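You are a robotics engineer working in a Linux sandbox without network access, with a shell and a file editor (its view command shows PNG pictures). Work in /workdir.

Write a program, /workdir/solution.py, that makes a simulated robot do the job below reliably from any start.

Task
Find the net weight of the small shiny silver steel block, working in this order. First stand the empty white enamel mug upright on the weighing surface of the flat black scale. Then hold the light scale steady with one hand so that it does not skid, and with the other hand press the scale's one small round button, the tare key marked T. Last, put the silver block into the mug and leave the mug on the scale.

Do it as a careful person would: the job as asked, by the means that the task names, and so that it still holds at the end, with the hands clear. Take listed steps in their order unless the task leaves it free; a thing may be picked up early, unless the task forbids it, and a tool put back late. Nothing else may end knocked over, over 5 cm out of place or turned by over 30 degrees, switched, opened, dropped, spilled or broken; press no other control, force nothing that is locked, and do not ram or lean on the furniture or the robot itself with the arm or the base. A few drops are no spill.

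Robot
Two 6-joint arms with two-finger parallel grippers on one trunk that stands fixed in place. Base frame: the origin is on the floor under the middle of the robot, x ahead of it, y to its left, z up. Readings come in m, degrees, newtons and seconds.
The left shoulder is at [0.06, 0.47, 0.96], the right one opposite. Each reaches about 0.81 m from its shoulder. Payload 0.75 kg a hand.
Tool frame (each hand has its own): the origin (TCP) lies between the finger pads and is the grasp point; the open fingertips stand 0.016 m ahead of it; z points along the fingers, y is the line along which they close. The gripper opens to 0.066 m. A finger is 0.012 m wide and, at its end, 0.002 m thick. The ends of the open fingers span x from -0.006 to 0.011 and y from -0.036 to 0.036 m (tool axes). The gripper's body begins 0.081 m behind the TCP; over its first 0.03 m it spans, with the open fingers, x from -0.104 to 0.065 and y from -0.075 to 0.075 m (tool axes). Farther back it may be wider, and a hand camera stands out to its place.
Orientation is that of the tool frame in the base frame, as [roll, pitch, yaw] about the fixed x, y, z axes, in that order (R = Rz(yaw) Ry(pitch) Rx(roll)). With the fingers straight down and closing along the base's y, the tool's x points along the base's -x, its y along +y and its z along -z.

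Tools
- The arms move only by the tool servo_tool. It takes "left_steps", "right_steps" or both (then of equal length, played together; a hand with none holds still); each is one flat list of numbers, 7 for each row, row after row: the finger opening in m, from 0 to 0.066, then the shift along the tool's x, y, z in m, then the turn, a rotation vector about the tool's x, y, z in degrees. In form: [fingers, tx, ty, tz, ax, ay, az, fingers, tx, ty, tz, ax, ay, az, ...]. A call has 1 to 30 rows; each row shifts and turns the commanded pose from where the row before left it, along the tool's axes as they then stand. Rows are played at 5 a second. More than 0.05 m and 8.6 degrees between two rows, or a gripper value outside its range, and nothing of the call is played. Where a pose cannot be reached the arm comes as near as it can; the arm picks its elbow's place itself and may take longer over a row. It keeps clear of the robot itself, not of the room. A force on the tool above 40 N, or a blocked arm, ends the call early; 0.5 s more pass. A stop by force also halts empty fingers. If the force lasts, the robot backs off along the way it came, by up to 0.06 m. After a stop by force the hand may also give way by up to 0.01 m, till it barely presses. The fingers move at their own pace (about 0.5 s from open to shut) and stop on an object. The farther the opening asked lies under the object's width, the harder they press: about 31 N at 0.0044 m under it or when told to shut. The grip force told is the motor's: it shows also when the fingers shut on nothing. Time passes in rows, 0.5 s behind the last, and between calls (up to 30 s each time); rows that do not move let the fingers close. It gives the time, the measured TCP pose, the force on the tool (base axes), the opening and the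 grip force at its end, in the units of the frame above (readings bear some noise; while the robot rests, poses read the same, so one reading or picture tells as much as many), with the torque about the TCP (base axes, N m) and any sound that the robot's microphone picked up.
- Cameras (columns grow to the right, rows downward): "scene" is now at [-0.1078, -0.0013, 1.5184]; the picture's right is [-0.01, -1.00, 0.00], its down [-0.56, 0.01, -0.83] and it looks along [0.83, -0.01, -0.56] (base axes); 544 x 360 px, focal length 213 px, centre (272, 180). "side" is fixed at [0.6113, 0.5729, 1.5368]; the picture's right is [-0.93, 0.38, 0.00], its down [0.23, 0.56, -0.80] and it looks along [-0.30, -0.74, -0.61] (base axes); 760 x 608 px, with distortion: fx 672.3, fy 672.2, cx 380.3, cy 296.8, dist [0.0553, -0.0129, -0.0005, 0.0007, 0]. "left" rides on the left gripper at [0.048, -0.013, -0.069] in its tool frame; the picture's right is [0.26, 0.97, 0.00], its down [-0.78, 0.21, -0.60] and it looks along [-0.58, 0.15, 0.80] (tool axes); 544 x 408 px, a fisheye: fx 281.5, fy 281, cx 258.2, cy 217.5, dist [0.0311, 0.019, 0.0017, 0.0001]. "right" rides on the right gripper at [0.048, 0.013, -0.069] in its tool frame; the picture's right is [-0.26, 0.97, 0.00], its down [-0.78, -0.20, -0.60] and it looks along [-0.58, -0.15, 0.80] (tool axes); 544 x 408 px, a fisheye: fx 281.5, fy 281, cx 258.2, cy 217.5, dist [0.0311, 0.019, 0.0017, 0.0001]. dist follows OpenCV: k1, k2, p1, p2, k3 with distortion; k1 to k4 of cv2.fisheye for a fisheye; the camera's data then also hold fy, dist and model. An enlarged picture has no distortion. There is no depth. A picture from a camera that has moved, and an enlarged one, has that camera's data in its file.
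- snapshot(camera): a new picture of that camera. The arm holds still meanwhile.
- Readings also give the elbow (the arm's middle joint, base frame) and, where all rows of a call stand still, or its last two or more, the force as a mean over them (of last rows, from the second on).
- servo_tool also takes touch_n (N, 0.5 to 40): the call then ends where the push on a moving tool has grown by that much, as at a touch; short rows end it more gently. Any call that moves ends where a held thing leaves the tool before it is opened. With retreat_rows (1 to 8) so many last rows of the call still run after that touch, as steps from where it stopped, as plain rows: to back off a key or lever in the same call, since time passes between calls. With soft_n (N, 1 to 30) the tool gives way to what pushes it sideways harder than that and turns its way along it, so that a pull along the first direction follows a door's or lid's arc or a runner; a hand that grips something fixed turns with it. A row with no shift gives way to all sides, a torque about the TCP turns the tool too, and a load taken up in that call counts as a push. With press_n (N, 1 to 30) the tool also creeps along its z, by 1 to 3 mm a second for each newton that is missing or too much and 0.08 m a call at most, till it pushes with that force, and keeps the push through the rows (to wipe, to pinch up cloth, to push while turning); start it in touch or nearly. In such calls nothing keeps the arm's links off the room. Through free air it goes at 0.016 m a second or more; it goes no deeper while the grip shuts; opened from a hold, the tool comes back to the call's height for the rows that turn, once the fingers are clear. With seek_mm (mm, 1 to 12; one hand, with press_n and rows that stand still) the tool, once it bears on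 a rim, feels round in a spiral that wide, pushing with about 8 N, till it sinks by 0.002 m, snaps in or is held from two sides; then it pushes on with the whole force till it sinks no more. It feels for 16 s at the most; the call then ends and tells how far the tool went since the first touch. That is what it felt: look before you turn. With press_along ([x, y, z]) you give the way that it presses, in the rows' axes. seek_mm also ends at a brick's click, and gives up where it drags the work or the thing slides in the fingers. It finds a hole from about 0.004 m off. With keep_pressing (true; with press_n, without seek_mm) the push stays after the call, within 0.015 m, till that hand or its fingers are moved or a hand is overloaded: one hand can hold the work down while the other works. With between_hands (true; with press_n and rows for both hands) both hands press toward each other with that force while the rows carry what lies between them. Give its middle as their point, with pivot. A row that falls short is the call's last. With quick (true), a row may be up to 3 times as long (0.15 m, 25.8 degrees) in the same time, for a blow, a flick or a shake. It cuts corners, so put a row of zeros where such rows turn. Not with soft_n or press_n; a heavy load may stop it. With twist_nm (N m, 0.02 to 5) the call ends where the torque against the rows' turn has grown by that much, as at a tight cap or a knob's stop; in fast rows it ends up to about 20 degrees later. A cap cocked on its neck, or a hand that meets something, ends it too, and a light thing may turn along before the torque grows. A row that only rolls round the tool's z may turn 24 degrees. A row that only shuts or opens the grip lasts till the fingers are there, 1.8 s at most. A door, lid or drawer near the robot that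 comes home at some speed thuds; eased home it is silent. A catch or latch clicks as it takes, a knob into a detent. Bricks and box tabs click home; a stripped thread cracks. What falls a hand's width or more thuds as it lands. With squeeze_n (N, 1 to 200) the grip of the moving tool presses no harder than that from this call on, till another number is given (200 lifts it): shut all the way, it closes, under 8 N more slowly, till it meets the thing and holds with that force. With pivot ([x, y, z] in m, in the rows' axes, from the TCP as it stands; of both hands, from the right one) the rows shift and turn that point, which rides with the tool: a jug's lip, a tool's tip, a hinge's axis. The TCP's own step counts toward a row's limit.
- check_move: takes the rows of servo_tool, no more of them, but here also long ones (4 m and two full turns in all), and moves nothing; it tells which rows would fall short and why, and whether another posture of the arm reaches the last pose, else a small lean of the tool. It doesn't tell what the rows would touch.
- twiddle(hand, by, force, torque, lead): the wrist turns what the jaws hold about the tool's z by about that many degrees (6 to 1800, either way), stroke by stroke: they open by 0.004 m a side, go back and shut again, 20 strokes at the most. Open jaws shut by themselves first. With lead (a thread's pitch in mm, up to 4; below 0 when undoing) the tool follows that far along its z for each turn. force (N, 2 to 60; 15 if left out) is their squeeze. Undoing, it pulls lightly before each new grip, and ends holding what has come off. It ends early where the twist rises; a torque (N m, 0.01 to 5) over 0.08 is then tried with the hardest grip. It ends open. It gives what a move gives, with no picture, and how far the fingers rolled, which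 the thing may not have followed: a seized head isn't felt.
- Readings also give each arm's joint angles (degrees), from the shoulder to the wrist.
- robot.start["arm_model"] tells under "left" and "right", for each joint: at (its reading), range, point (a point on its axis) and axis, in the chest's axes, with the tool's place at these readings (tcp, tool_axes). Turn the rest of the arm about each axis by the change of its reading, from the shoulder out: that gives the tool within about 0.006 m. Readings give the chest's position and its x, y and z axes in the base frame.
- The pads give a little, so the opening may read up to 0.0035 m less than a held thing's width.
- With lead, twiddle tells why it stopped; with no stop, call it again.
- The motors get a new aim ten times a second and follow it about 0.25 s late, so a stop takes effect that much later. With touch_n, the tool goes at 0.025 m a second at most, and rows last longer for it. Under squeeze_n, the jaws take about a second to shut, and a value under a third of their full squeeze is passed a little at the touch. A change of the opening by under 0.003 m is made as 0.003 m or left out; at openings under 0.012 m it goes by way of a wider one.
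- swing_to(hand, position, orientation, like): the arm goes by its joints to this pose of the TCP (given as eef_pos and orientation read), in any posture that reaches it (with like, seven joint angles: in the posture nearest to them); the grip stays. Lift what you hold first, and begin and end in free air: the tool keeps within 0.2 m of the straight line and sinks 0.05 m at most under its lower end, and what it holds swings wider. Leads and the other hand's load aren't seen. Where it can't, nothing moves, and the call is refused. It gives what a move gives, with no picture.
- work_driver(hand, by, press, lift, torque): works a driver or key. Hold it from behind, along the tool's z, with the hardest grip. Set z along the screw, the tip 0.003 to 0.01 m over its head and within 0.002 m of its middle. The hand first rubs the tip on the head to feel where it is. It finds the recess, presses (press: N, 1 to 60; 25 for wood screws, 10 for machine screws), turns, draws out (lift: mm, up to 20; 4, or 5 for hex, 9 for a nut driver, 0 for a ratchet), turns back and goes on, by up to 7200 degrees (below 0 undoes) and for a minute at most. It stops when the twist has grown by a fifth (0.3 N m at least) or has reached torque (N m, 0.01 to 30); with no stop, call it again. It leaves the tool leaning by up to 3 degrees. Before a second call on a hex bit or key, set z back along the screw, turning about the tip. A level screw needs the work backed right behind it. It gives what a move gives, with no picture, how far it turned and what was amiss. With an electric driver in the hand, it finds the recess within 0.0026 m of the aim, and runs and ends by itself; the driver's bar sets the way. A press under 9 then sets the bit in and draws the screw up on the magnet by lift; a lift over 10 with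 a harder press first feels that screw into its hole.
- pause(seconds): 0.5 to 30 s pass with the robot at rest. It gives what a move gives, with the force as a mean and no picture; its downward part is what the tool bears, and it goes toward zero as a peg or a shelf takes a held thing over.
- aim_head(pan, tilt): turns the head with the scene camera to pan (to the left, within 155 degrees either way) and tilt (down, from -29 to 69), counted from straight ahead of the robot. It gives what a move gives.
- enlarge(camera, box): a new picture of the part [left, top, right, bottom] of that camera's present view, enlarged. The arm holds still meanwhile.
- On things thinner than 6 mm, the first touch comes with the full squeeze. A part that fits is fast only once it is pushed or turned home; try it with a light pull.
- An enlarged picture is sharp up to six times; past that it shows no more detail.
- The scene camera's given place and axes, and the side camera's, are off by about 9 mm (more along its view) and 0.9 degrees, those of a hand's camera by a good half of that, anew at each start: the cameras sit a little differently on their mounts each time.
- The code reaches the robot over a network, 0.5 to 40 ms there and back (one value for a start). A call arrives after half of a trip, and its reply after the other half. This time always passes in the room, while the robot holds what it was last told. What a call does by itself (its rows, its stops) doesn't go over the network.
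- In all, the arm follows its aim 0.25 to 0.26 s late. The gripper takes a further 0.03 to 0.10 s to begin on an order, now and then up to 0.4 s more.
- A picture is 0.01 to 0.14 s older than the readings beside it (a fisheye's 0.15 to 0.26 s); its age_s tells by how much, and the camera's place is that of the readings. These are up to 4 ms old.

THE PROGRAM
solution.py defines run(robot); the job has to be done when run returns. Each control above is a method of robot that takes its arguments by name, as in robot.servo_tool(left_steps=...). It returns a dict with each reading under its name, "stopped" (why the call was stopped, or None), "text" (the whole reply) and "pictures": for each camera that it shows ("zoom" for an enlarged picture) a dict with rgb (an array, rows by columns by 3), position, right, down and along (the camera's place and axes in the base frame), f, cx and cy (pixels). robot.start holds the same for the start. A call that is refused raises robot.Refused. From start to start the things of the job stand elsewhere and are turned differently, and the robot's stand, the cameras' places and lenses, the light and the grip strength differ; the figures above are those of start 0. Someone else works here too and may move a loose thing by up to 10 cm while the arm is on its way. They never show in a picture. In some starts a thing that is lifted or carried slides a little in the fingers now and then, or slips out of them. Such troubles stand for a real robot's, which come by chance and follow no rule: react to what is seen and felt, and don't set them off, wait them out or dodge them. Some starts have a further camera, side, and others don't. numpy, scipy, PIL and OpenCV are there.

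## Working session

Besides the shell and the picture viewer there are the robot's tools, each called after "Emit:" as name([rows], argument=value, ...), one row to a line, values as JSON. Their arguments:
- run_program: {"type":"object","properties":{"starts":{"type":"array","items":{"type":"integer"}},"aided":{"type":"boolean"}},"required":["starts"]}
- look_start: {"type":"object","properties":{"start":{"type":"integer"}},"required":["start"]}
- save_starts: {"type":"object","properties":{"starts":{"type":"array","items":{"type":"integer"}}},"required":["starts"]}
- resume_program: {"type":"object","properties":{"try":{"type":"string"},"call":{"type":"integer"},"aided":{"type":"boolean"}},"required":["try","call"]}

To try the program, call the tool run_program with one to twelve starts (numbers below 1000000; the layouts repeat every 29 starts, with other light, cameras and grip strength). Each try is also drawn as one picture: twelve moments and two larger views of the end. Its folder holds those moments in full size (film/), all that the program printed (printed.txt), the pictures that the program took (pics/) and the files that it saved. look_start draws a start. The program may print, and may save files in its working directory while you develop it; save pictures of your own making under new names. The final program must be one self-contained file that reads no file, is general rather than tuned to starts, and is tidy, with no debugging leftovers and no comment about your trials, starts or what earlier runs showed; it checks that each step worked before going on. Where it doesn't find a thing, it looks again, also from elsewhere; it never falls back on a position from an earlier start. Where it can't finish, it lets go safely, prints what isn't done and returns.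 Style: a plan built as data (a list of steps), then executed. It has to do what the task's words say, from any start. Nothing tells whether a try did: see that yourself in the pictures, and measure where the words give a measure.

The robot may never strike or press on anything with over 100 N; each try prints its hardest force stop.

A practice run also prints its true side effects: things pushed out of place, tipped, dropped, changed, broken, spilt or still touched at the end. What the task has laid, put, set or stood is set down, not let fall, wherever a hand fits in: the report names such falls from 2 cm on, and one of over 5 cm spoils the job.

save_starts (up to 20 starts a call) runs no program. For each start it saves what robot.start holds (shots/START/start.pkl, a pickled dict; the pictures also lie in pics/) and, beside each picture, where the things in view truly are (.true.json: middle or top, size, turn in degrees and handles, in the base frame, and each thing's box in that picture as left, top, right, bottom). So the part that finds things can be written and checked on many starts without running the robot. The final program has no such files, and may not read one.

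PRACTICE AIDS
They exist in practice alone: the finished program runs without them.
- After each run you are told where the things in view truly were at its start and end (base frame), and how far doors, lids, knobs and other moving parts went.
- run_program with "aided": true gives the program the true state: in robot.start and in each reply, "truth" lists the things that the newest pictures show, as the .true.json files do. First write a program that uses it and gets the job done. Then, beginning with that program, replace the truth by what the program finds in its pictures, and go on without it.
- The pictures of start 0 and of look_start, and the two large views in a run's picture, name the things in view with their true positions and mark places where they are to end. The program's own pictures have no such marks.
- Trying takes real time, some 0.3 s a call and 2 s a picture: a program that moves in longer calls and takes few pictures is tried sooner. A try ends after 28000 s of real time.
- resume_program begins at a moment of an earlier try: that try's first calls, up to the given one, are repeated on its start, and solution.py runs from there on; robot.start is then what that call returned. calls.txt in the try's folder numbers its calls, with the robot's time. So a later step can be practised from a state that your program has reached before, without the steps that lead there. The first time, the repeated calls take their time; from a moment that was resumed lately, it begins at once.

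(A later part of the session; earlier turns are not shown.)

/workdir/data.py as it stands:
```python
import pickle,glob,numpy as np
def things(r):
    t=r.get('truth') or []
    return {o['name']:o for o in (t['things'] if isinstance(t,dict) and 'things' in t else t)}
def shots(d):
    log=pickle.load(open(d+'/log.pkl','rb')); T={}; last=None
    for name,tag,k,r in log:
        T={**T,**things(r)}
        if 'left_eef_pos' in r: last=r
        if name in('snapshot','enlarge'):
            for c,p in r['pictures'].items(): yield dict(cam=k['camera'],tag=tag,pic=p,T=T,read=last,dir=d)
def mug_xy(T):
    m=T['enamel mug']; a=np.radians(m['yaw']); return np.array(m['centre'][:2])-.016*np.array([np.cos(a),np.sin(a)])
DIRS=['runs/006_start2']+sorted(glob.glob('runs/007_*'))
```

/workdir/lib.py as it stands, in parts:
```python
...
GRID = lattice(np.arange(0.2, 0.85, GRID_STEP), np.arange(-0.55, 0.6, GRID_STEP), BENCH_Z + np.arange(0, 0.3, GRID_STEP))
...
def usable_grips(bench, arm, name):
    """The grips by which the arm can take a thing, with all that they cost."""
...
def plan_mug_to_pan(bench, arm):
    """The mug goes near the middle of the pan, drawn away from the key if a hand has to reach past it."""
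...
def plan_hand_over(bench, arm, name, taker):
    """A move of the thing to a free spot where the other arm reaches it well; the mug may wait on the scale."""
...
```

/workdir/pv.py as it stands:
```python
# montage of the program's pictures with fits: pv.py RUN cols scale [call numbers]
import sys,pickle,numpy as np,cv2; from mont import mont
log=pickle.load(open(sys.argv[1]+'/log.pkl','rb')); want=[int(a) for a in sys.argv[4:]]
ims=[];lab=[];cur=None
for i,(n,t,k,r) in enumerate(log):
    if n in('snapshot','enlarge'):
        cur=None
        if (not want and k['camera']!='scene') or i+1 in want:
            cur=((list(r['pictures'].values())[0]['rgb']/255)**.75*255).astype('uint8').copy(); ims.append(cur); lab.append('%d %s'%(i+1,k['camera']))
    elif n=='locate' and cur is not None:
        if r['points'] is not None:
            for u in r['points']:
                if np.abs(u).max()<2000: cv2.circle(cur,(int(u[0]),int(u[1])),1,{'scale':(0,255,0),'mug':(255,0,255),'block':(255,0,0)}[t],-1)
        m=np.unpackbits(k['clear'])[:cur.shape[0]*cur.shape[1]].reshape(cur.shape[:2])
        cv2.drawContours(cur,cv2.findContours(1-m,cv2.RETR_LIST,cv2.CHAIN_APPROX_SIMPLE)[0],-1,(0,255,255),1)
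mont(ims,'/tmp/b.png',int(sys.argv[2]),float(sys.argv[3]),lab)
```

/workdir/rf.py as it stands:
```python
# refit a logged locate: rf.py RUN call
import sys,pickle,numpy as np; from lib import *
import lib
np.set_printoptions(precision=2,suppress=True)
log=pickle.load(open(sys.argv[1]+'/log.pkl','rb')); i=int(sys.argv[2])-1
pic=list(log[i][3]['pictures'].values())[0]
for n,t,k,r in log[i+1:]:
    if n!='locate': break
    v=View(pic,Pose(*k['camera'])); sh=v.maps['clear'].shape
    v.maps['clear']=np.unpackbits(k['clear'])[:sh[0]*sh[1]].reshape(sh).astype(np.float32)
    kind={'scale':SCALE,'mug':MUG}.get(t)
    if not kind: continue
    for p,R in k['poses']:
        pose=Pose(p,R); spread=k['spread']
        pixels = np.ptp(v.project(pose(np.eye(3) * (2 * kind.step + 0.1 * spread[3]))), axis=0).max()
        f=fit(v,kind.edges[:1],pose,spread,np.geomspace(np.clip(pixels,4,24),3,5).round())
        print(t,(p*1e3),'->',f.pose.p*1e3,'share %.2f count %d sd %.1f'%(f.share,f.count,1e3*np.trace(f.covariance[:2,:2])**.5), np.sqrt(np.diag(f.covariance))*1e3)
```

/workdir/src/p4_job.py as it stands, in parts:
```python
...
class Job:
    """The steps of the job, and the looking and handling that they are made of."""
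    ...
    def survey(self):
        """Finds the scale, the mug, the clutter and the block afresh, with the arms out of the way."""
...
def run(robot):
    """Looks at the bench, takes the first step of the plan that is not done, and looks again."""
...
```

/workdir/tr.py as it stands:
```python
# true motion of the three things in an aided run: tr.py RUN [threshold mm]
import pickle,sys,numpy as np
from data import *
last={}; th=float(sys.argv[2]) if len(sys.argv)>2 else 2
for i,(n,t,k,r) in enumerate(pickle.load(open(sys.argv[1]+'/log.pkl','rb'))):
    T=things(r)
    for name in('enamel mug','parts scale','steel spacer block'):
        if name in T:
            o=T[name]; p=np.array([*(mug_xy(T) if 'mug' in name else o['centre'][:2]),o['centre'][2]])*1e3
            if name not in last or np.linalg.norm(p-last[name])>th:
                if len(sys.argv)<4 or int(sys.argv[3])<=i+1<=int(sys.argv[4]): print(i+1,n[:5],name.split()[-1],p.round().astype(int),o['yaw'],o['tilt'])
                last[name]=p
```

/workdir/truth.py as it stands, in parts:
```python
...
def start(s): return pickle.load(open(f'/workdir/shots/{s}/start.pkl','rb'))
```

```bash
cd /workdir && ./nv runs/023_start73 | head -9; echo; python3 tr.py runs/023_start69 3 | grep scale; ./nv runs/023_start69 | awk '$1>60 && $1<150' | cut -c1-100; echo; python3 tr.py runs/023_start77 3 | grep scale; ./nv runs/023_start77 | awk '$1>60 && $1<250' | cut -c1-100
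```

```text
 9 4.9 SURVEY scale [ 7.4 -5.5 0. ] -1.1 mug [-0.9 -1.7 -0.2] -8.0 block [ 2.9 -3.4 1.2] 0.1 end 1.0
 15 12.2 MEASURE l scale ok scale [-1. 2. -0.1] -0.3 mug [-9.4 5.8 -0.3] -8.0 block [-5.6 4.1 1. ] 0.1
 21 20.1 MEASURE l mug ok scale [-1. 2. -0.1] -0.3 mug [ 3.9 3.2 -4.1] -8.0 block [-5.6 4.1 1. ] 0.1
 21 20.1 plan Move inf
 21 20.1 SETBACK the mug can't be brought to its place
 27 21.9 SURVEY scale [ 7.5 -5.5 0. ] -1.0 mug [-0.7 -1.7 -0.3] -8.0 block [ 3.2 -3.3 1.2] -0.2 end 3.0
 33 29.3 MEASURE l scale ok scale [-1.3 2.4 -0.1] -0.6 mug [-9.5 6.1 -0.4] -8.0 block [-5.6 4.5 1.1] -0.2
 39 37.4 MEASURE l mug ok scale [-1.3 2.4 -0.1] -0.6 mug [ 3.6 3.3 -4.4] -8.0 block [-5.6 4.5 1.1] -0.2
 39 37.4 plan Move inf

1 swing scale [510  78 909] -113.0 0
66 servo scale [517  49 909] -111.0 0
 62 69.7 MEASURE l mug ok scale [ -2.4 -10.8 2.5] -1.5 mug [-4. -6. -0.6] -15.0 block [-4. -8.6 3.8]
 63 71.3 grip l (0.044,) w 0.044 0.0 
 69 77.7 grip l (0,) w 0.0053 32.5 
 80 90.8 grip l ((0.03),) w 0.0304 0.0 
 87 96.8 SURVEY scale [12.2 -5.6 0. ] -0.8 mug [15.9 -4.9 -0.6] -17.5 block [10.3 -2.8 1.4] -1.1 end
 93 103.3 MEASURE r scale ok scale [-0.2 3.7 5.4] -1.3 mug [-1.5 3.7 5.1] -17.5 block [-2.2 6.4 6.7]
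102 115.1 MEASURE l scale ok scale [-1.9 -5.3 -1.7] -1.4 mug [-1.8 -4.9 -1.8] -17.5 block [-3.9 -2.6
102 115.1 plan Tare 3.3 left False
108 122.5 MEASURE l scale ok scale [-2.6 -5. -1.1] -1.4 mug [-1.7 -5.2 -1.7] -17.5 block [-4.5 -2.3 
109 124.2 grip l (0,) w 0.0 25.3 
117 133.1 READ press l False miss [-0.1 -0.9 0.3] bear 9.1 F [5.1, -3.6, 21.7] scale [517. 49. 918.]
123 140.2 MEASURE r scale ok scale [ 1.8 -3.2 4.8] -2.0 mug [ 2.7 -3.4 4.2] -17.5 block [-0.1 -0.5 6
124 142.0 grip r (0,) w 0.0 25.9 
128 146.2 READ hold False w 0.0 bear 9.1 scale [517. 49. 918.]
133 151.8 !! servo_tool None : click
133 151.8 READ press r True miss [ 0.5 1.8 -1.8] bear -0.2 F [3.5, 1.9, 8.4] scale [517. 49. 918.]
135 154.0 READ hold False w 0.0 bear 9.1 scale [517. 49. 918.]
145 167.4 SURVEY scale [11.4 -5.7 0. ] -0.8 mug [16.4 -4.9 -0.7] -17.5 block [10.5 -2.8 1.4] -1.1 en
146 167.4 READ weigh 0 scale [518. 49. 918.]

1 swing scale [525 188 909] 176.0 0
210 servo scale [531 196 909] 176.0 0
266 servo scale [534 198 909] 177.0 0
 62 64.7 MEASURE l scale ok scale [-1.3 -0.6 -2.6] -0.2 mug [-29.5 -61.8 -2.9] -4.0 block [-3.3 -0.1
 62 64.7 plan Tare 6.0 right True
 71 78.5 MEASURE r scale ok scale [-1.5 -1.4 0. ] 0.3 mug [-29.7 -62.6 -0.3] -4.0 block [-3.5 -0.9 1
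 82 88.7 MEASURE l scale ok scale [ 0.5 -1.8 0.1] -0.2 mug [-27.7 -63. -0.3] -4.0 block [-1.5 -1.3 1
 83 90.5 grip l (0,) w 0.0 25.4 
 87 97.2 grip r (0, 2) w 0.0451 1.1 
 88 98.2 READ hold True w 0.0448 bear -20.2 scale [526. 190. 918.]
 91 101.7 !! servo_tool None : click
 91 101.7 READ press l True miss [-0.8 1.6 -2.3] bear -0.9 F [4.7, -1.9, 8.7] scale [526. 190. 918.]
 93 103.9 READ hold True w 0.0448 bear -20.2 scale [526. 190. 918.]
 94 105.2 grip r (0.066,) w 0.0659 0.1 
104 117.9 SURVEY scale [12.2 1.7 0. ] -0.6 mug [13.3 2. -0.3] 114.0 block [9.4 1.7 1.1] -1.6 end 3.4
111 124.5 MEASURE l scale ok scale [-1.3 -0.1 -2.6] -0.3 mug [-1.8 -0.8 -3.8] 114.0 block [-4.1 -0.1
117 129.7 MEASURE l scale ok scale [-0.1 -2. 1.5] -0.7 mug [-0.2 -3.6 1. ] 114.0 block [-2.9 -2. 2.6
123 135.8 MEASURE l scale ok scale [ 0.1 -1.3 -0.6] -0.2 mug [ 2.1 -4.5 -2.2] 114.0 block [-2.7 -1.3
123 135.8 READ weigh None scale [526. 190. 918.]
130 141.5 SURVEY scale [12.1 1.7 0. ] -0.6 mug [13.3 2. -0.3] 114.0 block [9.3 1.6 1.1] -1.6 end 3.8
136 151.0 MEASURE l scale ok scale [ 0.5 -3.9 1.5] -0.4 mug [-0.5 -5.1 2.1] 114.0 block [-2.3 -4. 2.
143 163.6 MEASURE l mug ok scale [-1.3 -0.2 -2.3] -0.3 mug [-2. -1. -1.7] 114.0 block [-4.1 -0.2 -1.
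143 163.6 plan Move 0.4 goal t12 grip t12
149 170.4 MEASURE l mug ok scale [-1.3 -0.2 -2.3] -0.3 mug [-1.3 -2.6 0.5] 114.0 block [-4.1 -0.2 -1
150 172.0 grip l (0.044,) w 0.044 0.0 
155 177.5 grip l (0,) w 0.003 32.9 
160 183.6 grip l ((0.03),) w 0.03 0.0 
167 189.2 SURVEY scale [11.1 1.6 0. ] -0.4 mug [11.4 3.2 -0.5] 112.0 block [8.4 1.7 1. ] -0.4 end 4.
173 196.2 MEASURE r scale ok scale [-3. 2.3 1.7] 0.2 mug [-1.8 5.1 0.6] 112.0 block [-5.7 2.4 2.7] -
182 209.2 MEASURE l scale ok scale [-0.8 -0.5 -2.8] -0.2 mug [-1.6 -0.8 -2. ] 112.0 block [-3.5 -0.4
182 209.2 plan Tare 6.0 right True
191 223.0 MEASURE r scale ok scale [-7. -4.5 3.5] 0.7 mug [-7.8 -4.8 4.4] 112.0 block [-9.7 -4.4 4.5
205 236.9 MEASURE l scale ok scale [ 0.7 -2. -0.4] -0.5 mug [-0.2 -2.9 -1.7] 112.0 block [-2. -1.8 0
206 238.7 grip l (0,) w 0.0 26.0 
210 246.9 !! servo_tool stopped in row 7 (right hand): the held thing left the tool; the commanded p
210 246.9 SETBACK the right arm was stopped: stopped in row 7 (right hand): the held thing left the 
214 254.5 grip r (0.066,) w 0.0659 0.0 
221 261.8 SURVEY scale [10.2 0.7 0. ] -0.1 mug [10.4 2.2 -0.3] 111.0 block [7.5 1.3 1.1] -0.8 end 6.
227 268.8 MEASURE r scale ok scale [-2.8 2. 1.9] 0.4 mug [-1.6 5. 1. ] 111.0 block [-5.5 2.6 2.9] -0
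234 277.1 MEASURE l scale ok scale [-0.2 -1.1 -2.9] 0.1 mug [-1.2 -1.3 -2.2] 111.0 block [-2.9 -0.5 
234 277.1 plan Tare 6.1 right True
243 290.9 MEASURE r scale ok scale [-6.6 -6. 4. ] 0.4 mug [-7.6 -6.2 4.7] 111.0 block [-9.2 -5.4 5. 
```

```bash
cd /workdir && ./nv runs/023_start69 40 70; python3 tr.py runs/023_start69 3 | head -20; echo; ./nv runs/023_start77 44 62;  python3 tr.py runs/023_start77 3 | head -24
```

```text
 40 42.2 nudge r miss [-0.1 -0.6 -1.9] sag [-1.2 0.6 -4. ] rot [-0.3 0. 0.1] F [3.5, 4.6, 5.5] w 0.0034
 41 43.5 grip r (np.float64(0.03),) w 0.0304 0.1 sag [-1.2 0.5 -4.5]
 42 45.2 nudge r miss [ 0.1 -0.1 -3.4] sag [ -0.7 0.8 -19.8] rot [-0.2 0.3 0.1] F [-4.4, -5.6, -10.3] w 0.0304
 46 55.0 nudge l miss [ 1.4 -0.7 -8.5] sag [ 4.8 -1.5 -25.5] rot [0.6 0.8 0.3] F [22.8, -16.9, 9.3] w 0.066
 46 55.0 travel l[t19 r-158 s0.563] [ 471.8 111.9 1063.3] sag [ 4.8 -1.5 -25.5] rot [0.6 0.8 0.3]
 49 56.0 locate scale 1.00 174/180 sd 0.3
 49 56.0 lean l seen [-2.1 4.1 3.2] sd [0.4 0.3 0.1] offs [ 0.1 1. -2.9 0.5 -3.5]
 50 56.0 locate mug 1.00 88/88 sd 0.8
 50 56.0 MEASURE l scale ok scale [-2.7 -4.8 -3.4] -1.4 mug [-5.8 0.8 -1.9] -15.0 block [-4.3 -2.5 -2.1] -1.5
 52 63.9 nudge l miss [-0.2 -0.3 0.4] sag [ 3.3 -3.2 -26.2] rot [-0.3 -0.2 -0.2] F [12.7, -21.4, 7.4] w 0.066
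 52 63.9 travel l[t30 r0 s0.544] [ 340.9 -22.3 1066.1] sag [ 3.3 -3.2 -26.2] rot [-0.3 -0.2 -0.2]
 55 64.9 locate scale 0.94 120/180 sd 0.7
 55 64.9 lean l seen [-1.7 -0.2 -0.6] sd [0.3 0.2 0.2] offs [-0. 0.8 -2.9 0.4 -3.8]
 56 64.9 locate mug 1.00 88/88 sd 0.3
 56 64.9 MEASURE l mug ok scale [ 0.8 -8.8 -2.3] -0.9 mug [-3.3 -5.5 -2.8] -15.0 block [-0.9 -6.5 -0.9] -1.5
 56 64.9 plan Move 1.4 goal t30 grip t30
 58 68.7 nudge l miss [-0.4 0.1 -3.3] sag [-0.6 0.7 -3.6] rot [0.5 0.4 0.3] F [1.5, -2.9, 7.0] w 0.066
 58 68.7 travel l[t30 r-38 s0.556] [ 366.2 -37. 1014.3] sag [-0.6 0.7 -3.6] rot [0.5 0.4 0.3]
 61 69.7 locate scale 0.95 159/180 sd 0.6
 61 69.7 lean l seen [-0.7 -1.3 -0.4] sd [0.1 0.2 0.2] offs [-0.1 0.7 -2.8 0.4 -3.9]
 62 69.7 locate mug 0.92 69/88 sd 0.1
 62 69.7 MEASURE l mug ok scale [ -2.4 -10.8 2.5] -1.5 mug [-4. -6. -0.6] -15.0 block [-4. -8.6 3.8] -1.5
 63 71.3 grip l (0.044,) w 0.044 0.0 sag [-0.6 -0. -6.3]
 64 72.4 nudge l miss [-1.2 -0.3 2.3] sag [-2.7 -0.6 -2.8] rot [-0.3 -0.1 -0. ] F [-0.1, -4.3, 6.4] w 0.044
 65 73.5 nudge l miss [-0.6 -0.2 -0.5] sag [-3.4 -0.7 -3.3] rot [-0.1 -0.2 -0. ] F [-0.1, -3.3, 6.3] w 0.044
 66 74.5 nudge l miss [ 0.5 1. -1.2] sag [-2.4 -0.1 -3.5] rot [-0.2 -0. 0. ] F [0.0, -2.3, 6.7] w 0.044
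 67 75.4 nudge l miss [-0. 1.5 -3.5] sag [-2.6 1.7 -7.6] rot [0.2 0.2 0. ] F [-9.1, 16.4, -1.9] w 0.044
 68 76.3 nudge l miss [ 0.4 -1.2 -0. ] sag [-2.6 2.5 -8.6] rot [-0.2 0.2 -0. ] F [-10.0, 18.3, -2.2] w 0.044
 69 77.7 grip l (0,) w 0.0053 32.5 sag [-2. 1.1 -7.9]
 70 79.0 nudge l miss [ -0.9 0.3 -13.9] sag [ 0.9 -0.3 -39.1] rot [ 1. 0.7 -0.1] F [0.8, 0.3, -10.2] w 0.0105
1 swing mug [ 439 -192  940] 83.0 0
1 swing scale [510  78 909] -113.0 0
1 swing block [314  27 907] 153.0 0
34 servo mug [ 438 -194  985] 84.0 1
35 servo mug [ 429 -180  993] 81.0 1
36 servo mug [ 394 -120  995] 57.0 1
37 servo mug [361 -67 996] 32.0 1
38 servo mug [363 -66 972] 31.0 1
39 servo mug [363 -66 958] 32.0 1
40 servo mug [362 -67 950] 32.0 1
41 servo mug [355 -69 940] 35.0 0
66 servo scale [517  49 909] -111.0 0
69 servo mug [359 -71 941] 36.0 1
70 servo mug [362 -62 966] 37.0 20
71 servo mug [406 -34 982] 42.0 3
72 servo mug [470  17 983] 46.0 3
73 servo mug [532  65 985] 49.0 3
74 servo mug [531  65 960] 49.0 3
76 servo mug [535  64 960] 50.0 3
178 servo block [ 522   67 1052] -68.0 80

 47 49.3 locate scale 0.89 210/180 sd 1.6
 48 49.3 locate mug 1.00 88/88 sd 2.6
 49 49.3 locate block 1.00 44/44 sd 1.8
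 49 49.3 SURVEY scale [10.3 1.3 0. ] -0.4 mug [11.4 1.9 -0.4] -4.0 block [8.3 1.8 1. ] -0.4 end 2.8
 51 55.3 nudge r miss [ 2.1 1.8 -0. ] sag [ 6.4 1.3 -31.4] rot [ 0.1 -0.2 0. ] F [-3.6, -5.2, -9.0] w 0.0659
 51 55.3 travel r[t39 r-12 s0.565] [ 442.2 8.8 1094.5] sag [ 6.4 1.3 -31.4] rot [ 0.1 -0.2 0. ]
 54 56.3 locate scale 1.00 118/180 sd 0.6
 54 56.3 lean r seen [-2.5 0.1 -1.2] sd [0.2 0.3 0.2] offs [-0.1 1.1 -1.1 0.6 -0.1]
 55 56.3 locate mug 1.00 88/88 sd 1.2
 55 56.3 MEASURE r scale ok scale [-4.4 3.8 1.6] 0.6 mug [-2.6 5.6 1.2] -4.0 block [-6.4 4.3 2.5] -0.4
 58 63.7 nudge l miss [ 2.6 -0.5 -6.2] sag [ 4.5 -1. -20.8] rot [0.5 0.6 0.1] F [21.4, -7.9, 6.1] w 0.0659
 58 63.7 travel l[t20 r-121 s0.541] [ 501.7 232.5 1052.6] sag [ 4.5 -1. -20.8] rot [0.5 0.6 0.1]
 61 64.7 locate scale 0.71 68/180 sd 1.0
 62 64.7 locate mug None
 62 64.7 MEASURE l scale ok scale [-1.3 -0.6 -2.6] -0.2 mug [-29.5 -61.8 -2.9] -4.0 block [-3.3 -0.1 -1.6] -0.4
 62 64.7 plan Tare 6.0 right True
1 swing mug [385 -30 940] 142.0 0
1 swing scale [525 188 909] 176.0 0
1 swing block [382 159 907] -145.0 0
34 servo mug [388 -30 982] 144.0 1
35 servo mug [431  36 978] 159.0 0
36 servo mug [480 106 986] 177.0 1
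37 servo mug [522 179 984] -166.0 0
38 servo mug [524 177 966] -166.0 1
39 servo mug [526 176 958] -166.0 1
57 servo mug [531 186 958] -166.0 0
58 servo mug [556 239 958] -166.0 0
155 servo mug [557 244 958] -163.0 0
156 servo mug [556 242 981] -164.0 1
157 servo mug [525 179 987] -171.0 0
158 servo mug [524 177 969] -171.0 0
159 servo mug [525 177 958] -172.0 0
210 servo mug [528 182 958] -172.0 0
210 servo scale [531 196 909] 176.0 0
266 servo mug [531 184 958] -171.0 0
266 servo scale [534 198 909] 177.0 0
311 servo block [ 538  178 1033] -31.0 61
312 servo block [ 535  180 1042] -29.0 64
317 servo block [ 533  183 1020] -29.0 64
318 servo block [537 181 997] -30.0 64
```

```bash
cd /workdir && for d in runs/02[123]_*; do awk -v d=$d '/plan Tare/{p=$0; n=0; t=""} /travel r/{if(p~/True/&&t=="")t=$4" "$5" "$6} /MEASURE r scale/{if(p~/True/&&n++==0)m=$0} /grip . \(0, 2\)/{sub(/.*ok scale/,"",m); sub(/mug.*/,"",m); print d,t,m,"w",$8,$9}' $d/notes.txt; done; ./nv runs/023_start71 | awk '$1>35 && $1<125' | cut -c1-120;  python3 tr.py runs/023_start71 3 | head -20
```

```text
runs/021_start30 r[t50 r11 s0.566]  [-4.5  3.1  6. ] 0.4  w 0.0425 1.2
runs/021_start47 r[t24 r40 s0.553]  [-2.2  7.6  0.9] -0.7  w 0.0429 2.3
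runs/022_start60 r[t52 r-51 s0.538]  [-1.2  1.8 -4.7] -1.6  w 0.0465 1.3
runs/022_start61 r[t31 r-60 s0.552]  [ 2.1  5.1 -2.5] -1.2  w 0.0398 2.2
runs/022_start62 r[t24 r2 s0.549]  [-4.5  4.2 -1.4] 1.3  w 0.0457 2.0
runs/022_start64 r[t55 r40 s0.556]  [-15.8  10.    5.1] 1.8  w 0.0392 3.3
runs/023_start66 r[t31 r-30 s0.547]  [ 1.   0.1 -3.8] -0.8  w 0.0398 1.7
runs/023_start74 r[t40 r-36 s0.526]  [ 1.4 -0.1 -7.5] 0.5  w 0.0401 2.2
runs/023_start75 r[t23 r-3 s0.549]  [-0.1  1.4 -5.1] -0.2  w 0.0319 3.8
runs/023_start77 r[t48 r37 s0.539]  [-1.5 -1.4  0. ] 0.3  w 0.0451 1.1
runs/023_start77 r[t48 r34 s0.548]  [-6.6 -6.   4. ] 0.4  w 0.0326 2.2
 45 49.1 grip r ((0.03),) w 0.0299 0.0 
 52 55.7 SURVEY scale [15.8 -5.9 0. ] -1.0 mug [18.3 -6.4 0.5] 12.0 block [11.2 -6.6 1.2] -2.5 end 1.6
 58 62.9 MEASURE r scale FAILED scale [15.8 -5.9 0. ] -1.0 mug [ 3.4 -2.4 -5.8] 12.0 block [11.2 -6.6 1.2] -2.5
 58 62.9 SETBACK the scale is not where it was
 65 69.6 SURVEY scale [15.8 -5.9 0. ] -1.0 mug [17.2 -7.6 -0.2] 12.0 block [11.7 -6.7 1.2] -2.6 end 1.6
 71 76.0 MEASURE l scale FAILED scale [15.8 -5.9 0. ] -1.0 mug [-1.3 -6.4 1.7] 12.0 block [11.7 -6.7 1.2] -2.6
 71 76.0 SETBACK the scale is not where it was
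 78 82.0 SURVEY scale [15.9 -5.9 0. ] -1.0 mug [17.3 -7.7 -0.3] 12.0 block [11.7 -6.7 1.2] -2.6 end 1.6
 84 88.2 MEASURE l scale ok scale [ 3.3 -11.9 1. ] -3.8 mug [ -8.1 -13.3 3.8] 12.0 block [ -0.9 -12.8 2.2] -2.6
 90 95.4 MEASURE l mug ok scale [ 3.3 -11.9 1. ] -3.8 mug [ 2. -7.6 3.2] 12.0 block [ -0.9 -12.8 2.2] -2.6
 90 95.4 plan Move 0.2 goal t11 grip t11
 97 105.0 MEASURE l mug ok scale [ 3.3 -11.9 1. ] -3.8 mug [-0.7 -8.1 2. ] 12.0 block [ -0.9 -12.8 2.2] -2.6
 98 106.5 grip l (0.044,) w 0.0439 0.0 
103 112.6 grip l (0,) w 0.004 29.5 
111 121.4 grip l ((0.03),) w 0.0299 0.1 
118 128.2 SURVEY scale [15.9 -5.9 0. ] -1.0 mug [17.5 -6. 0.5] 5.0 block [11.2 -6.6 1.3] -2.5 end 1.9
124 135.8 MEASURE r scale ok scale [-2.7 0.4 -9.1] 1.1 mug [-1. 0.3 -8.6] 5.0 block [-7.4 -0.3 -7.8] -2.5
1 swing mug [ 446 -132  940] -178.0 0
1 swing scale [377 103 909] 90.0 0
1 swing block [314 -52 907] 19.0 0
35 servo mug [ 453 -135  940] 174.0 2
36 servo mug [ 451 -138  971] 174.0 2
37 servo mug [ 443 -117  984] 177.0 2
38 servo mug [411 -47 981] -173.0 2
39 servo mug [381  24 983] -164.0 2
40 servo mug [353  94 981] -156.0 2
41 servo mug [351  92 961] -156.0 2
42 servo mug [352  95 959] -156.0 2
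43 servo mug [355  97 959] -156.0 3
45 servo mug [358  95 958] -161.0 0
54 servo mug [412  86 958] -162.0 0
104 servo mug [411  84 981] -155.0 4
105 servo mug [348  91 982] -175.0 4
106 servo mug [345  93 969] -176.0 4
107 servo mug [346  92 962] -176.0 3
111 servo mug [346  90 958] -175.0 0
223 servo block [ 341   90 1056] -116.0 79
```

```bash
cd /workdir && python3 t4.py 15; cat > rb.py <<'EOF'
# rebuild a Job at the first survey of a run from its log
import sys,pickle,numpy as np; from lib import *; import truth as TR
np.set_printoptions(precision=2,suppress=True,linewidth=170)
class Replay:
    class Refused(Exception): pass
    def __init__(s,run):
        s.log=[e for e in pickle.load(open(run+'/log.pkl','rb')) if e[0]!='locate']; s.i=0
        s.start=TR.start(int(run.split('start')[1])%29)
    def __getattr__(s,n):
        def g(**k):
            e=s.log[s.i]; s.i+=1; assert e[0]==n,(e[0],n); return e[3]
        return g
def first(run):
    j=Job(Replay(run)); j.survey(); return j
if __name__=='__main__':
    j=first(sys.argv[1]); b=j.bench; L,R=j.arms
    for a in j.arms:
        g=usable_grips(b,a,'mug'); print(a.side,len(g.cost),np.sort(g.cost)[:5],'direct',plan_mug_to_pan(b,a).cost)
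    print('relay',plan_hand_over(b,R,'mug',L).cost)
    for row in range(5,50,1): print('%.2f'%GRID[row,0,0,0],''.join('#' if b.to_clutter[row,c,0]==0 else '.' if b.to_bare_edge[row,c,0]>.043 else ',' if b.to_bare_edge[row,c,0]>0 else ' ' for c in range(100,20,-1))) if row%2 else 0
EOF
python3 rb.py runs/023_start73
```

```text
15 direct inf relay 2.5 mug 1.3 l[t29 r27 s0.551] tare 3.7 top l[t9 r-26 s0.463] r[t57 r-61 s0.556] block 5.2 l[t24 r-11 s0.547] l[t15 r0 s0.544] fall 39 3.9s
left 0 [] direct inf
right 171 [0.55 0.55 0.55 0.55 0.55] direct inf
relay inf
0.25                                                                                 
0.27                                                                                 
0.29                                                                                 
0.31                                                                                 
0.33                                                                                 
0.35                                                                                 
0.37                                                                                 
0.39               , ,,,,,,,,,     ,,,,,,,,,,,,,,,,,,,,,,,,,,,,,,,,,,,,,,,,,,,,,,,,, 
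0.41 ,,,,,,,,,,,,,,,,,,,,,,,,         ,,,,,,,,,,,,,,,,,,,,,,,,,,,,,,,,,,,,,,,,,,,,,,,
0.43 ,,,,,,,,,,,,,,,,,,,,,,              ,,,,,,,,,,....,,,,,,,,,,,,,.............,,,,
0.45 ,...............,,,,,                  ,,,,,,,,,,,,,,,,    ,,,,,,...........,,,,
0.47 ...............,,,,,                     ,,, ,,,,,,,         ,,,,,.........,,,, 
0.49 .............,,,,,                       ,    ,,,,,,          ,,,,..........,,,,
0.51 ............,,,,,                        ,,   ,,,,,            ,,,,...........,,
0.53 ...........,,,,,                        ,,,,,,,,,,             ,,,,............,
0.55 ..........,,,,,                        ,,,,,,,,,,               ,,,,..........,,
0.57 .........,,,,,                       ,,,,,...,,,,               ,,,,,,,,,,,,,,,,
0.59 .........,,,,                       ,,,,,....,,,,                ,,,,,,,,,,,,,,,
0.61 ....,,,,,,,,,,                     ,,,,,.....,,,,                ,,,,, ####  ,##
0.63 ..,,,,,,,,,,,,,,,                 ,,,,.......,,,,               ,,, ,,, ,#######
0.65 .,,,,        ,,,,,,,            ,,,,,.........,,,,             ,,,,,,,,#########
0.67 ..,,,,,,,,,,,,,,,,,,,,         ,,,,,..........,,,,,,,,,,,,,,,,,,,,,,,,,#########
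0.69 ....,,,,,,,,,,....,,,,,,,    ,,,,,,...........,,,,,,,,,,,,,,,,,,,,,,,  #########
```

```bash
cd /workdir && python3 pv.py runs/023_start71 3 0.8 56 69 82; python3 rf.py runs/023_start71 56 | grep ^scale | cut -c1-100; python3 rf.py runs/023_start71 69 | grep ^scale | cut -c1-100; ./nv runs/023_start71 52 84 | grep -E "travel|lean|locate sc"
```

```text
scale [392.81  97.14 918.  ] -> [379.34  99.34 914.43] share 0.57 count 48 sd 4.6 [ 4.45  1.15  2.51
scale [380.81  93.14 918.  ] -> [378.78  99.21 914.69] share 0.58 count 49 sd 4.6 [ 4.42  1.14  2.41
scale [408.81 101.14 918.  ] -> [406.01  98.79 917.82] share 0.48 count 32 sd 6.4 [ 6.24  1.44  3.86
scale [384.81  65.14 918.  ] -> [377.78  99.02 915.25] share 0.58 count 49 sd 4.5 [ 4.41  1.14  2.4 
scale [392.78  97.13 918.  ] -> [382.54  94.19 917.64] share 0.56 count 45 sd 4.4 [ 3.93  1.87  3.89
scale [384.78  97.13 918.  ] -> [382.24  94.12 917.74] share 0.56 count 45 sd 4.3 [ 3.91  1.86  3.89
scale [412.78  93.13 918.  ] -> [420.87  92.83 917.89] share 0.42 count 38 sd 8.6 [ 8.38  2.02  3.99
scale [384.78 129.13 918.  ] -> [382.79  94.54 917.5 ] share 0.55 count 45 sd 4.4 [ 3.89  1.96  3.9 
 54 61.9 travel r[t30 r-3 s0.540] [ 370. 22.5 1030.2] sag [ 2.2 3.2 -27.4] rot [-0.8 0.3 0.1]
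 57 62.9 locate scale None
 63 69.6 locate scale 0.86 155/180 sd 1.0
 67 75.0 travel l[t19 r-98 s0.550] [ 400.5 130.3 1061.1] sag [ 4.5 -0.9 -20.9] rot [0.5 1. 0.2]
 70 76.0 locate scale None
 76 82.0 locate scale 0.86 155/180 sd 1.0
 80 87.2 travel l[t10 r-36 s0.472] [ 312.8 136.8 1029.8] sag [-0.8 0.6 -1.8] rot [0.4 0.3 0.1]
 83 88.2 locate scale 0.80 71/180 sd 1.4
```

View /tmp/b.png

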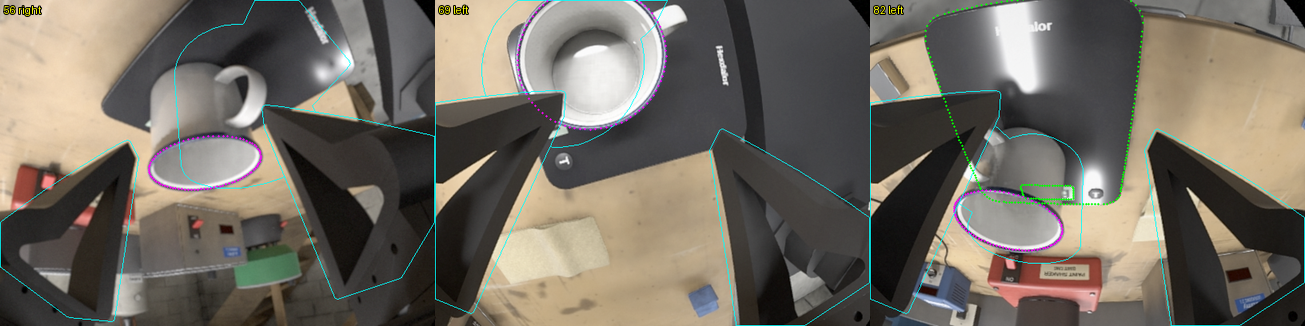

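```bash
cd /workdir && python3 tr.py runs/023_start70 8 | tail -n +4 | tr '\n' ';'; echo; ./nv runs/023_start70 | grep -v "MEASURE . scale" | cut -c1-150 | sed -E 's/scale \[[^]]*\] [-0-9.]* mug/mug/'; cat runs/023_start70/printed.txt | head
```

```text
23 servo mug [ 388 -158  940] 159.0 0;24 pause mug [ 397 -165  940] 159.0 0;60 servo mug [ 394 -172  973] 154.0 15;61 servo mug [ 359 -144  953] 151.0 42;62 servo mug [ 358 -143 1004] 151.0 42;63 servo mug [ 339 -200  940] 153.0 0;94 servo mug [ 342 -203  984] 154.0 0;95 servo mug [ 333 -171  996] 133.0 1;96 servo mug [ 326 -127  991] 106.0 2;97 servo mug [325 -93 992] 77.0 2;98 servo mug [332 -59 990] 50.0 2;99 servo mug [340 -39 990] 22.0 3;100 servo mug [337 -39 963] 22.0 4;101 servo mug [338 -39 950] 22.0 3;104 servo mug [334 -41 940] 22.0 0;132 servo mug [334 -50 941] 8.0 1;133 servo mug [335 -47 983] 8.0 1;134 servo mug [369 -22 986] 18.0 1;135 servo mug [427  31 993] 38.0 1;136 servo mug [487  79 993] 58.0 2;137 servo mug [484  85 977] 58.0 0;139 servo mug [485  82 967] 58.0 1;141 servo mug [486  79 958] 58.0 0;252 servo block [359 125 907] -169.0 0;349 servo block [ 477   88 1056] 150.0 19;350 servo block [ 489   81 1048] 150.0 18;355 servo block [ 493   78 1016] 150.0 18;356 servo block [ 493   77 1000] 150.0 18;357 servo block [498  74 977] 149.0 18;358 servo block [501  73 969] 150.0 18;359 servo block [496  75 929] 151.0 0;
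 9 5.3 SURVEY mug [ 11.2 -10. -0.2] 1.0 block [11.1 -7.5 1. ] -1.4 end 0.9
 21 19.3 MEASURE r mug ok mug [ 2. 1.3 -9. ] 1.0 block [-1.3 8.8 3.3] -1.4
 21 19.3 plan Move 2.5 goal t0 grip t0
 27 26.0 MEASURE r mug ok mug [ 1.2 4.7 -3. ] 1.0 block [1.4 0.2 2.2] -1.4
 27 26.0 SETBACK the mug has been moved
 35 32.0 SURVEY mug [ 11.4 -10.8 -0.2] 1.0 block [10.9 -7.6 1. ] -1.2 end 4.0
 47 47.0 MEASURE r mug ok mug [ 1.2 2.1 -7.7] 1.0 block [-4.2 10.2 4. ] -1.2
 47 47.0 plan Move 1.1 goal t0 grip t0
 53 52.0 MEASURE r mug ok mug [ 2.3 3.6 -2.6] 1.0 block [-4.2 10.2 4. ] -1.2
 54 53.5 grip r (0.044,) w 0.044 0.0 
 59 58.8 grip r (0,) w 0.0043 33.0 
 61 61.5 SETBACK the mug is not in the fingers
 69 67.3 SURVEY mug [ 11.4 -11.5 -0.2] -1.0 block [11.2 -7.5 1. ] -1.4 end 6.0
 81 81.3 MEASURE r mug ok mug [ 1.7 1.6 -7.6] -1.0 block [-4.2 10.3 4.1] -1.4
 81 81.3 plan Move 1.1 goal t0 grip t0
 87 88.9 MEASURE r mug ok mug [ 1.6 4.4 -3.7] -1.0 block [-4.2 10.3 4.1] -1.4
 88 90.5 grip r (0.044,) w 0.044 0.0 
 93 95.7 grip r (0,) w 0.0027 33.4 
104 110.2 grip r ((0.03),) w 0.0305 0.0 
119 127.9 MEASURE l mug ok mug [ 1.9 -1. -2.8] -2.0 block [ 0.3 0.4 -1.1] -1.4
119 127.9 plan Move 0.9 goal t22 grip t22
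125 136.9 MEASURE l mug ok mug [ 4.5 -6.1 -7.3] -2.0 block [ 0.3 0.4 -1.1] -1.4
126 138.6 grip l (0.044,) w 0.044 0.0 
132 145.4 grip l (0,) w 0.0032 33.0 
141 156.1 grip l ((0.03),) w 0.0302 0.0 
148 162.3 SURVEY mug [14.8 -7.9 0.7] 12.0 block [10.9 -7.6 1. ] -1.1 end 7.6
163 182.4 plan Tare 4.4 right False
173 198.6 grip r (0,) w 0.0 25.6 
186 212.8 READ press r False miss [ 3. 2.9 -2. ] bear 10.2 F [13.9, 8.0, 9.8] scale [519. 93. 918.]
193 220.4 grip l (0,) w 0.0 25.8 
198 225.7 READ hold False w 0.0 bear 10.2 scale [519. 93. 918.]
199 226.8 !! servo_tool None : click
199 226.8 READ press l True miss [-0.2 -0.8 6.7] bear -4.2 F [8.7, -4.2, 7.8] scale [519. 93. 918.]
201 228.8 READ hold False w 0.0 bear 10.2 scale [519. 93. 918.]
211 242.2 SURVEY mug [14.7 -7.8 0.9] 12.0 block [10.8 -7.6 1. ] -1.2 end 9.8
218 248.6 READ weigh 0 scale [519. 93. 918.]
225 255.0 SURVEY mug [15.1 -7.8 0.8] 12.0 block [11. -7.5 1. ] -1.0 end 10.9
238 269.9 MEASURE l block ok mug [ 1.8 0.4 -1.8] 12.0 block [ 1.1 0.5 -0.7] -0.1
238 269.9 plan Move 2.8 goal t24 grip t39
245 281.1 MEASURE l block ok mug [ 1.8 0.4 -1.8] 12.0 block [-0.2 -0.4 1. ] -0.5
246 282.6 grip l ((0.057999999999999996),) w 0.058 0.1 
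251 288.1 grip l (0,) w 0.0293 32.7 
252 290.0 !! servo_tool stopped in row 5 (left hand): the held thing left the tool; the commanded pose is now the measured one 
252 290.0 SETBACK the left arm was stopped: stopped in row 5 (left hand): the held thing left the tool; the commanded pose is now the measur
259 298.4 SURVEY mug [15. -8.1 0.9] 12.0 block [11.3 -7.4 0.9] -2.2 end 10.9
266 305.6 READ weigh 0 scale [519. 93. 918.]
280 325.6 MEASURE l block ok mug [ 1.6 0.5 -1.2] 12.0 block [0.7 0.7 0.5] -0.2
280 325.6 plan Move 3.0 goal t24 grip t39
288 339.0 MEASURE l block ok mug [ 1.6 0.5 -1.2] 12.0 block [-0.5 -0.5 0.4] -0.3
289 340.8 grip l ((0.057999999999999996),) w 0.058 0.1 
294 346.4 grip l (0,) w 0.0293 33.8 
295 348.4 !! servo_tool stopped in row 5 (left hand): the held thing left the tool; the commanded pose is now the measured one 
295 348.4 SETBACK the left arm was stopped: stopped in row 5 (left hand): the held thing left the tool; the commanded pose is now the measur
302 357.6 SURVEY mug [15. -7.9 0.8] 12.0 block [11. -7.4 1.2] -1.9 end 13.1
321 374.3 READ weigh None scale [519. 93. 918.]
334 390.9 MEASURE l block ok mug [ 1.5 1. -1.3] 11.0 block [ 0.7 -0.4 -1.3] -0.4
334 390.9 plan Move 4.0 goal t24 grip t37
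341 400.0 MEASURE l block ok mug [ 1.5 1. -1.3] 11.0 block [-0.6 -0.3 -1.2] -0.2
342 401.6 grip l ((0.057999999999999996),) w 0.0575 0.0 
348 408.0 grip l (0,) w 0.0293 33.3 
354 412.4 MEASURE l mug ok mug [ 1.5 0.3 -1.7] 11.0 block [-138.6 46.7 -143.2] -5.2
359 418.8 grip l (0.0353,) w 0.0337 0.0 
370 426.2 SURVEY mug [15.4 -6.9 0.1] 11.0 block [139.8 -40.7 -3.5] -56.2 end 14.6
389 444.2 READ weigh 140 scale [519. 93. 918.]
Trying to stand the mug on the scale: the mug has been moved
Trying to stand the mug on the scale: the mug is not in the fingers
Trying to put the block into the mug: the left arm was stopped: stopped in row 5 (left hand): the held thing left the tool; the commanded pose is now the measured one
Trying to put the block into the mug: the left arm was stopped: stopped in row 5 (left hand): the held thing left the tool; the commanded pose is now the measured one
Done; the display shows a net weight of 140 g.
```

```bash
cd /workdir && ./nv runs/023_start70 57 65 | grep -v locate; ./nv runs/023_start70 248 253;  ./nv runs/023_start70 292 296; python3 - <<'EOF'
import pickle
log=pickle.load(open('runs/023_start70/log.pkl','rb'))
for i in (58,59,60,61,62,250,251,293,294):
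    n,t,k,r=log[i]; s='right' if i<100 else 'left'
    print(i+1,n,r['t'],r[s+'_eef_pos'],r[s+'_width'],r[s+'_gripper_force'],len(k.get(s+'_steps',[]))//7,r['stopped'])
print(log[251][3]['text'][:700])
EOF
ls runs/023_start70/film | head -20
```

```text
 57 56.5 nudge r miss [-0.3 0.3 -0. ] sag [-0.4 -0.9 0.2] rot [-0.1 0.2 -0. ] F [0.9, 0.3, 3.8] w 0.044
 58 57.5 nudge r miss [-0.2 -0. -0.3] sag [-0.6 -0.9 -0.1] rot [-0.3 0.1 0.1] F [3.2, 1.9, 6.7] w 0.044
 59 58.8 grip r (0,) w 0.0043 33.0 sag [-0.3 -0.4 -0.7]
 60 60.1 nudge r miss [ 0.1 1.1 -8.7] sag [ -0.1 0.9 -22.6] rot [-0.9 0.8 0.3] F [-0.6, 0.4, -10.8] w 0.0071
 61 61.5 nudge r miss [-0. -0.6 1.6] sag [-0.3 -2.6 -6.1] rot [-0.1 -0. 0. ] F [-11.3, -14.3, -8.5] w 0.0015
 61 61.5 SETBACK the mug is not in the fingers
 62 63.2 nudge r miss [-1.4 0.9 0.7] sag [-0.7 -0.6 -6.2] rot [0.3 0.2 0.1] F [-13.0, -14.9, -11.5] w 0.0015
248 284.9 nudge l miss [ 0.2 -1. -2.1] sag [-2.4 -1.2 -1.6] rot [ 0.1 -0.2 -0.1] F [0.8, -3.2, 5.7] w 0.058
249 285.8 nudge l miss [0.3 0.2 0.2] sag [-2.3 -0.7 -1.4] rot [ 0.2 -0.3 -0.1] F [1.1, -3.8, 6.1] w 0.058
250 286.7 nudge l miss [ 0.1 -0.2 -0.4] sag [-1.6 -0.9 -1.4] rot [-0. -0.1 0.2] F [0.1, -1.9, 5.6] w 0.058
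251 288.1 grip l (0,) w 0.0293 32.7 sag [-1.1 -0.3 -2.8]
252 290.0 !! servo_tool stopped in row 5 (left hand): the held thing left the tool; the commanded pose is now the measured one 
252 290.0 SETBACK the left arm was stopped: stopped in row 5 (left hand): the held thing left the tool; the commanded pose is now the measured one
253 291.8 nudge l miss [-0.4 0.8 5.8] sag [-0.4 2.2 2.5] rot [-0.9 -0.5 0. ] F [-7.5, 20.2, -10.9] w 0.0
292 343.9 nudge l miss [-0.2 -0.2 -0.1] sag [-2.7 -0.9 -1.4] rot [-0.2 -0.1 0.1] F [-0.1, -3.3, 6.4] w 0.058
293 344.9 nudge l miss [ 0.7 0.4 -0.4] sag [-2. -0.2 -1.8] rot [-0.2 0.1 -0.1] F [0.2, -3.8, 5.7] w 0.058
294 346.4 grip l (0,) w 0.0293 33.8 sag [-1.5 0.4 -2.4]
295 348.4 !! servo_tool stopped in row 5 (left hand): the held thing left the tool; the commanded pose is now the measured one 
295 348.4 SETBACK the left arm was stopped: stopped in row 5 (left hand): the held thing left the tool; the commanded pose is now the measured one
296 350.1 nudge l miss [-0.3 -0.5 2.1] sag [ 1.4 -2.2 -12.7] rot [-0.4 -0.3 0.1] F [1.2, 0.3, -9.1] w 0.0
59 servo_tool 58.8 [0.3807, -0.196, 0.9705] 0.0043 33.0 3 None
60 servo_tool 60.1 [0.3809, -0.1952, 1.0133] 0.0071 1.9 4 None
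61 servo_tool 61.5 [0.3572, -0.1419, 1.0236] 0.0015 33.7 4 None
62 servo_tool 63.2 [0.3558, -0.141, 1.0743] 0.0015 33.0 6 None
63 servo_tool 66.5 [0.2537, -0.467, 1.1559] 0.0659 0.0 12 None
251 servo_tool 288.1 [0.3515, 0.1381, 0.9149] 0.0293 32.7 3 None
252 servo_tool 290.0 [0.3548, 0.1341, 1.0551] 0.0 25.6 23 stopped in row 5 (left hand): the held thing left the tool; the commanded pose is now the measured one
294 servo_tool 346.4 [0.3444, 0.1227, 0.9152] 0.0293 33.8 3 None
295 servo_tool 348.4 [0.3462, 0.12, 1.0526] 0.0 24.9 26 stopped in row 5 (left hand): the held thing left the tool; the commanded pose is now the measured one
t: 290.0
left_eef_pos: [0.3548, 0.1341, 1.0551]
left_orientation: [-173.5, -40.0, 32.2]
left_wrist_force: [-1.2, 1.1, -0.7]
left_torque: [-0.12, -0.18, -0.15]
left_width: 0.0
left_gripper_force: 25.6
left_joint angles: [64.8, 22.0, 0.0, 69.6, -39.0, 99.7, -83.6]
left_elbow: [0.1309, 0.3181, 1.2161]
right_eef_pos: [0.2512, -0.47, 1.157]
right_orientation: [-179.8, -0.9, 180.0]
right_wrist_force: [0.4, 1.0, 0.7]
right_torque: [0.01, -0.01, 0.01]
right_width: 0.0659
right_gripper_force: 0.0
right_joint angles: [0.2, -27.8, 0.0, 97.6, -0.2, 111.1, 0.1]
right_elbow: [-0.0269, -0.4701, 1.253]
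left joints allow a turn about the tool's z of: [90.0, -250.0]
chest position: [-0.0, -0.0, 0.9599]
chest 
00_0s.png
01_17s.png
02_45s.png
03_73s.png
04_99s.png
05_128s.png
06_151s.png
07_190s.png
08_237s.png
09_298s.png
10_383s.png
11_450s.png
```

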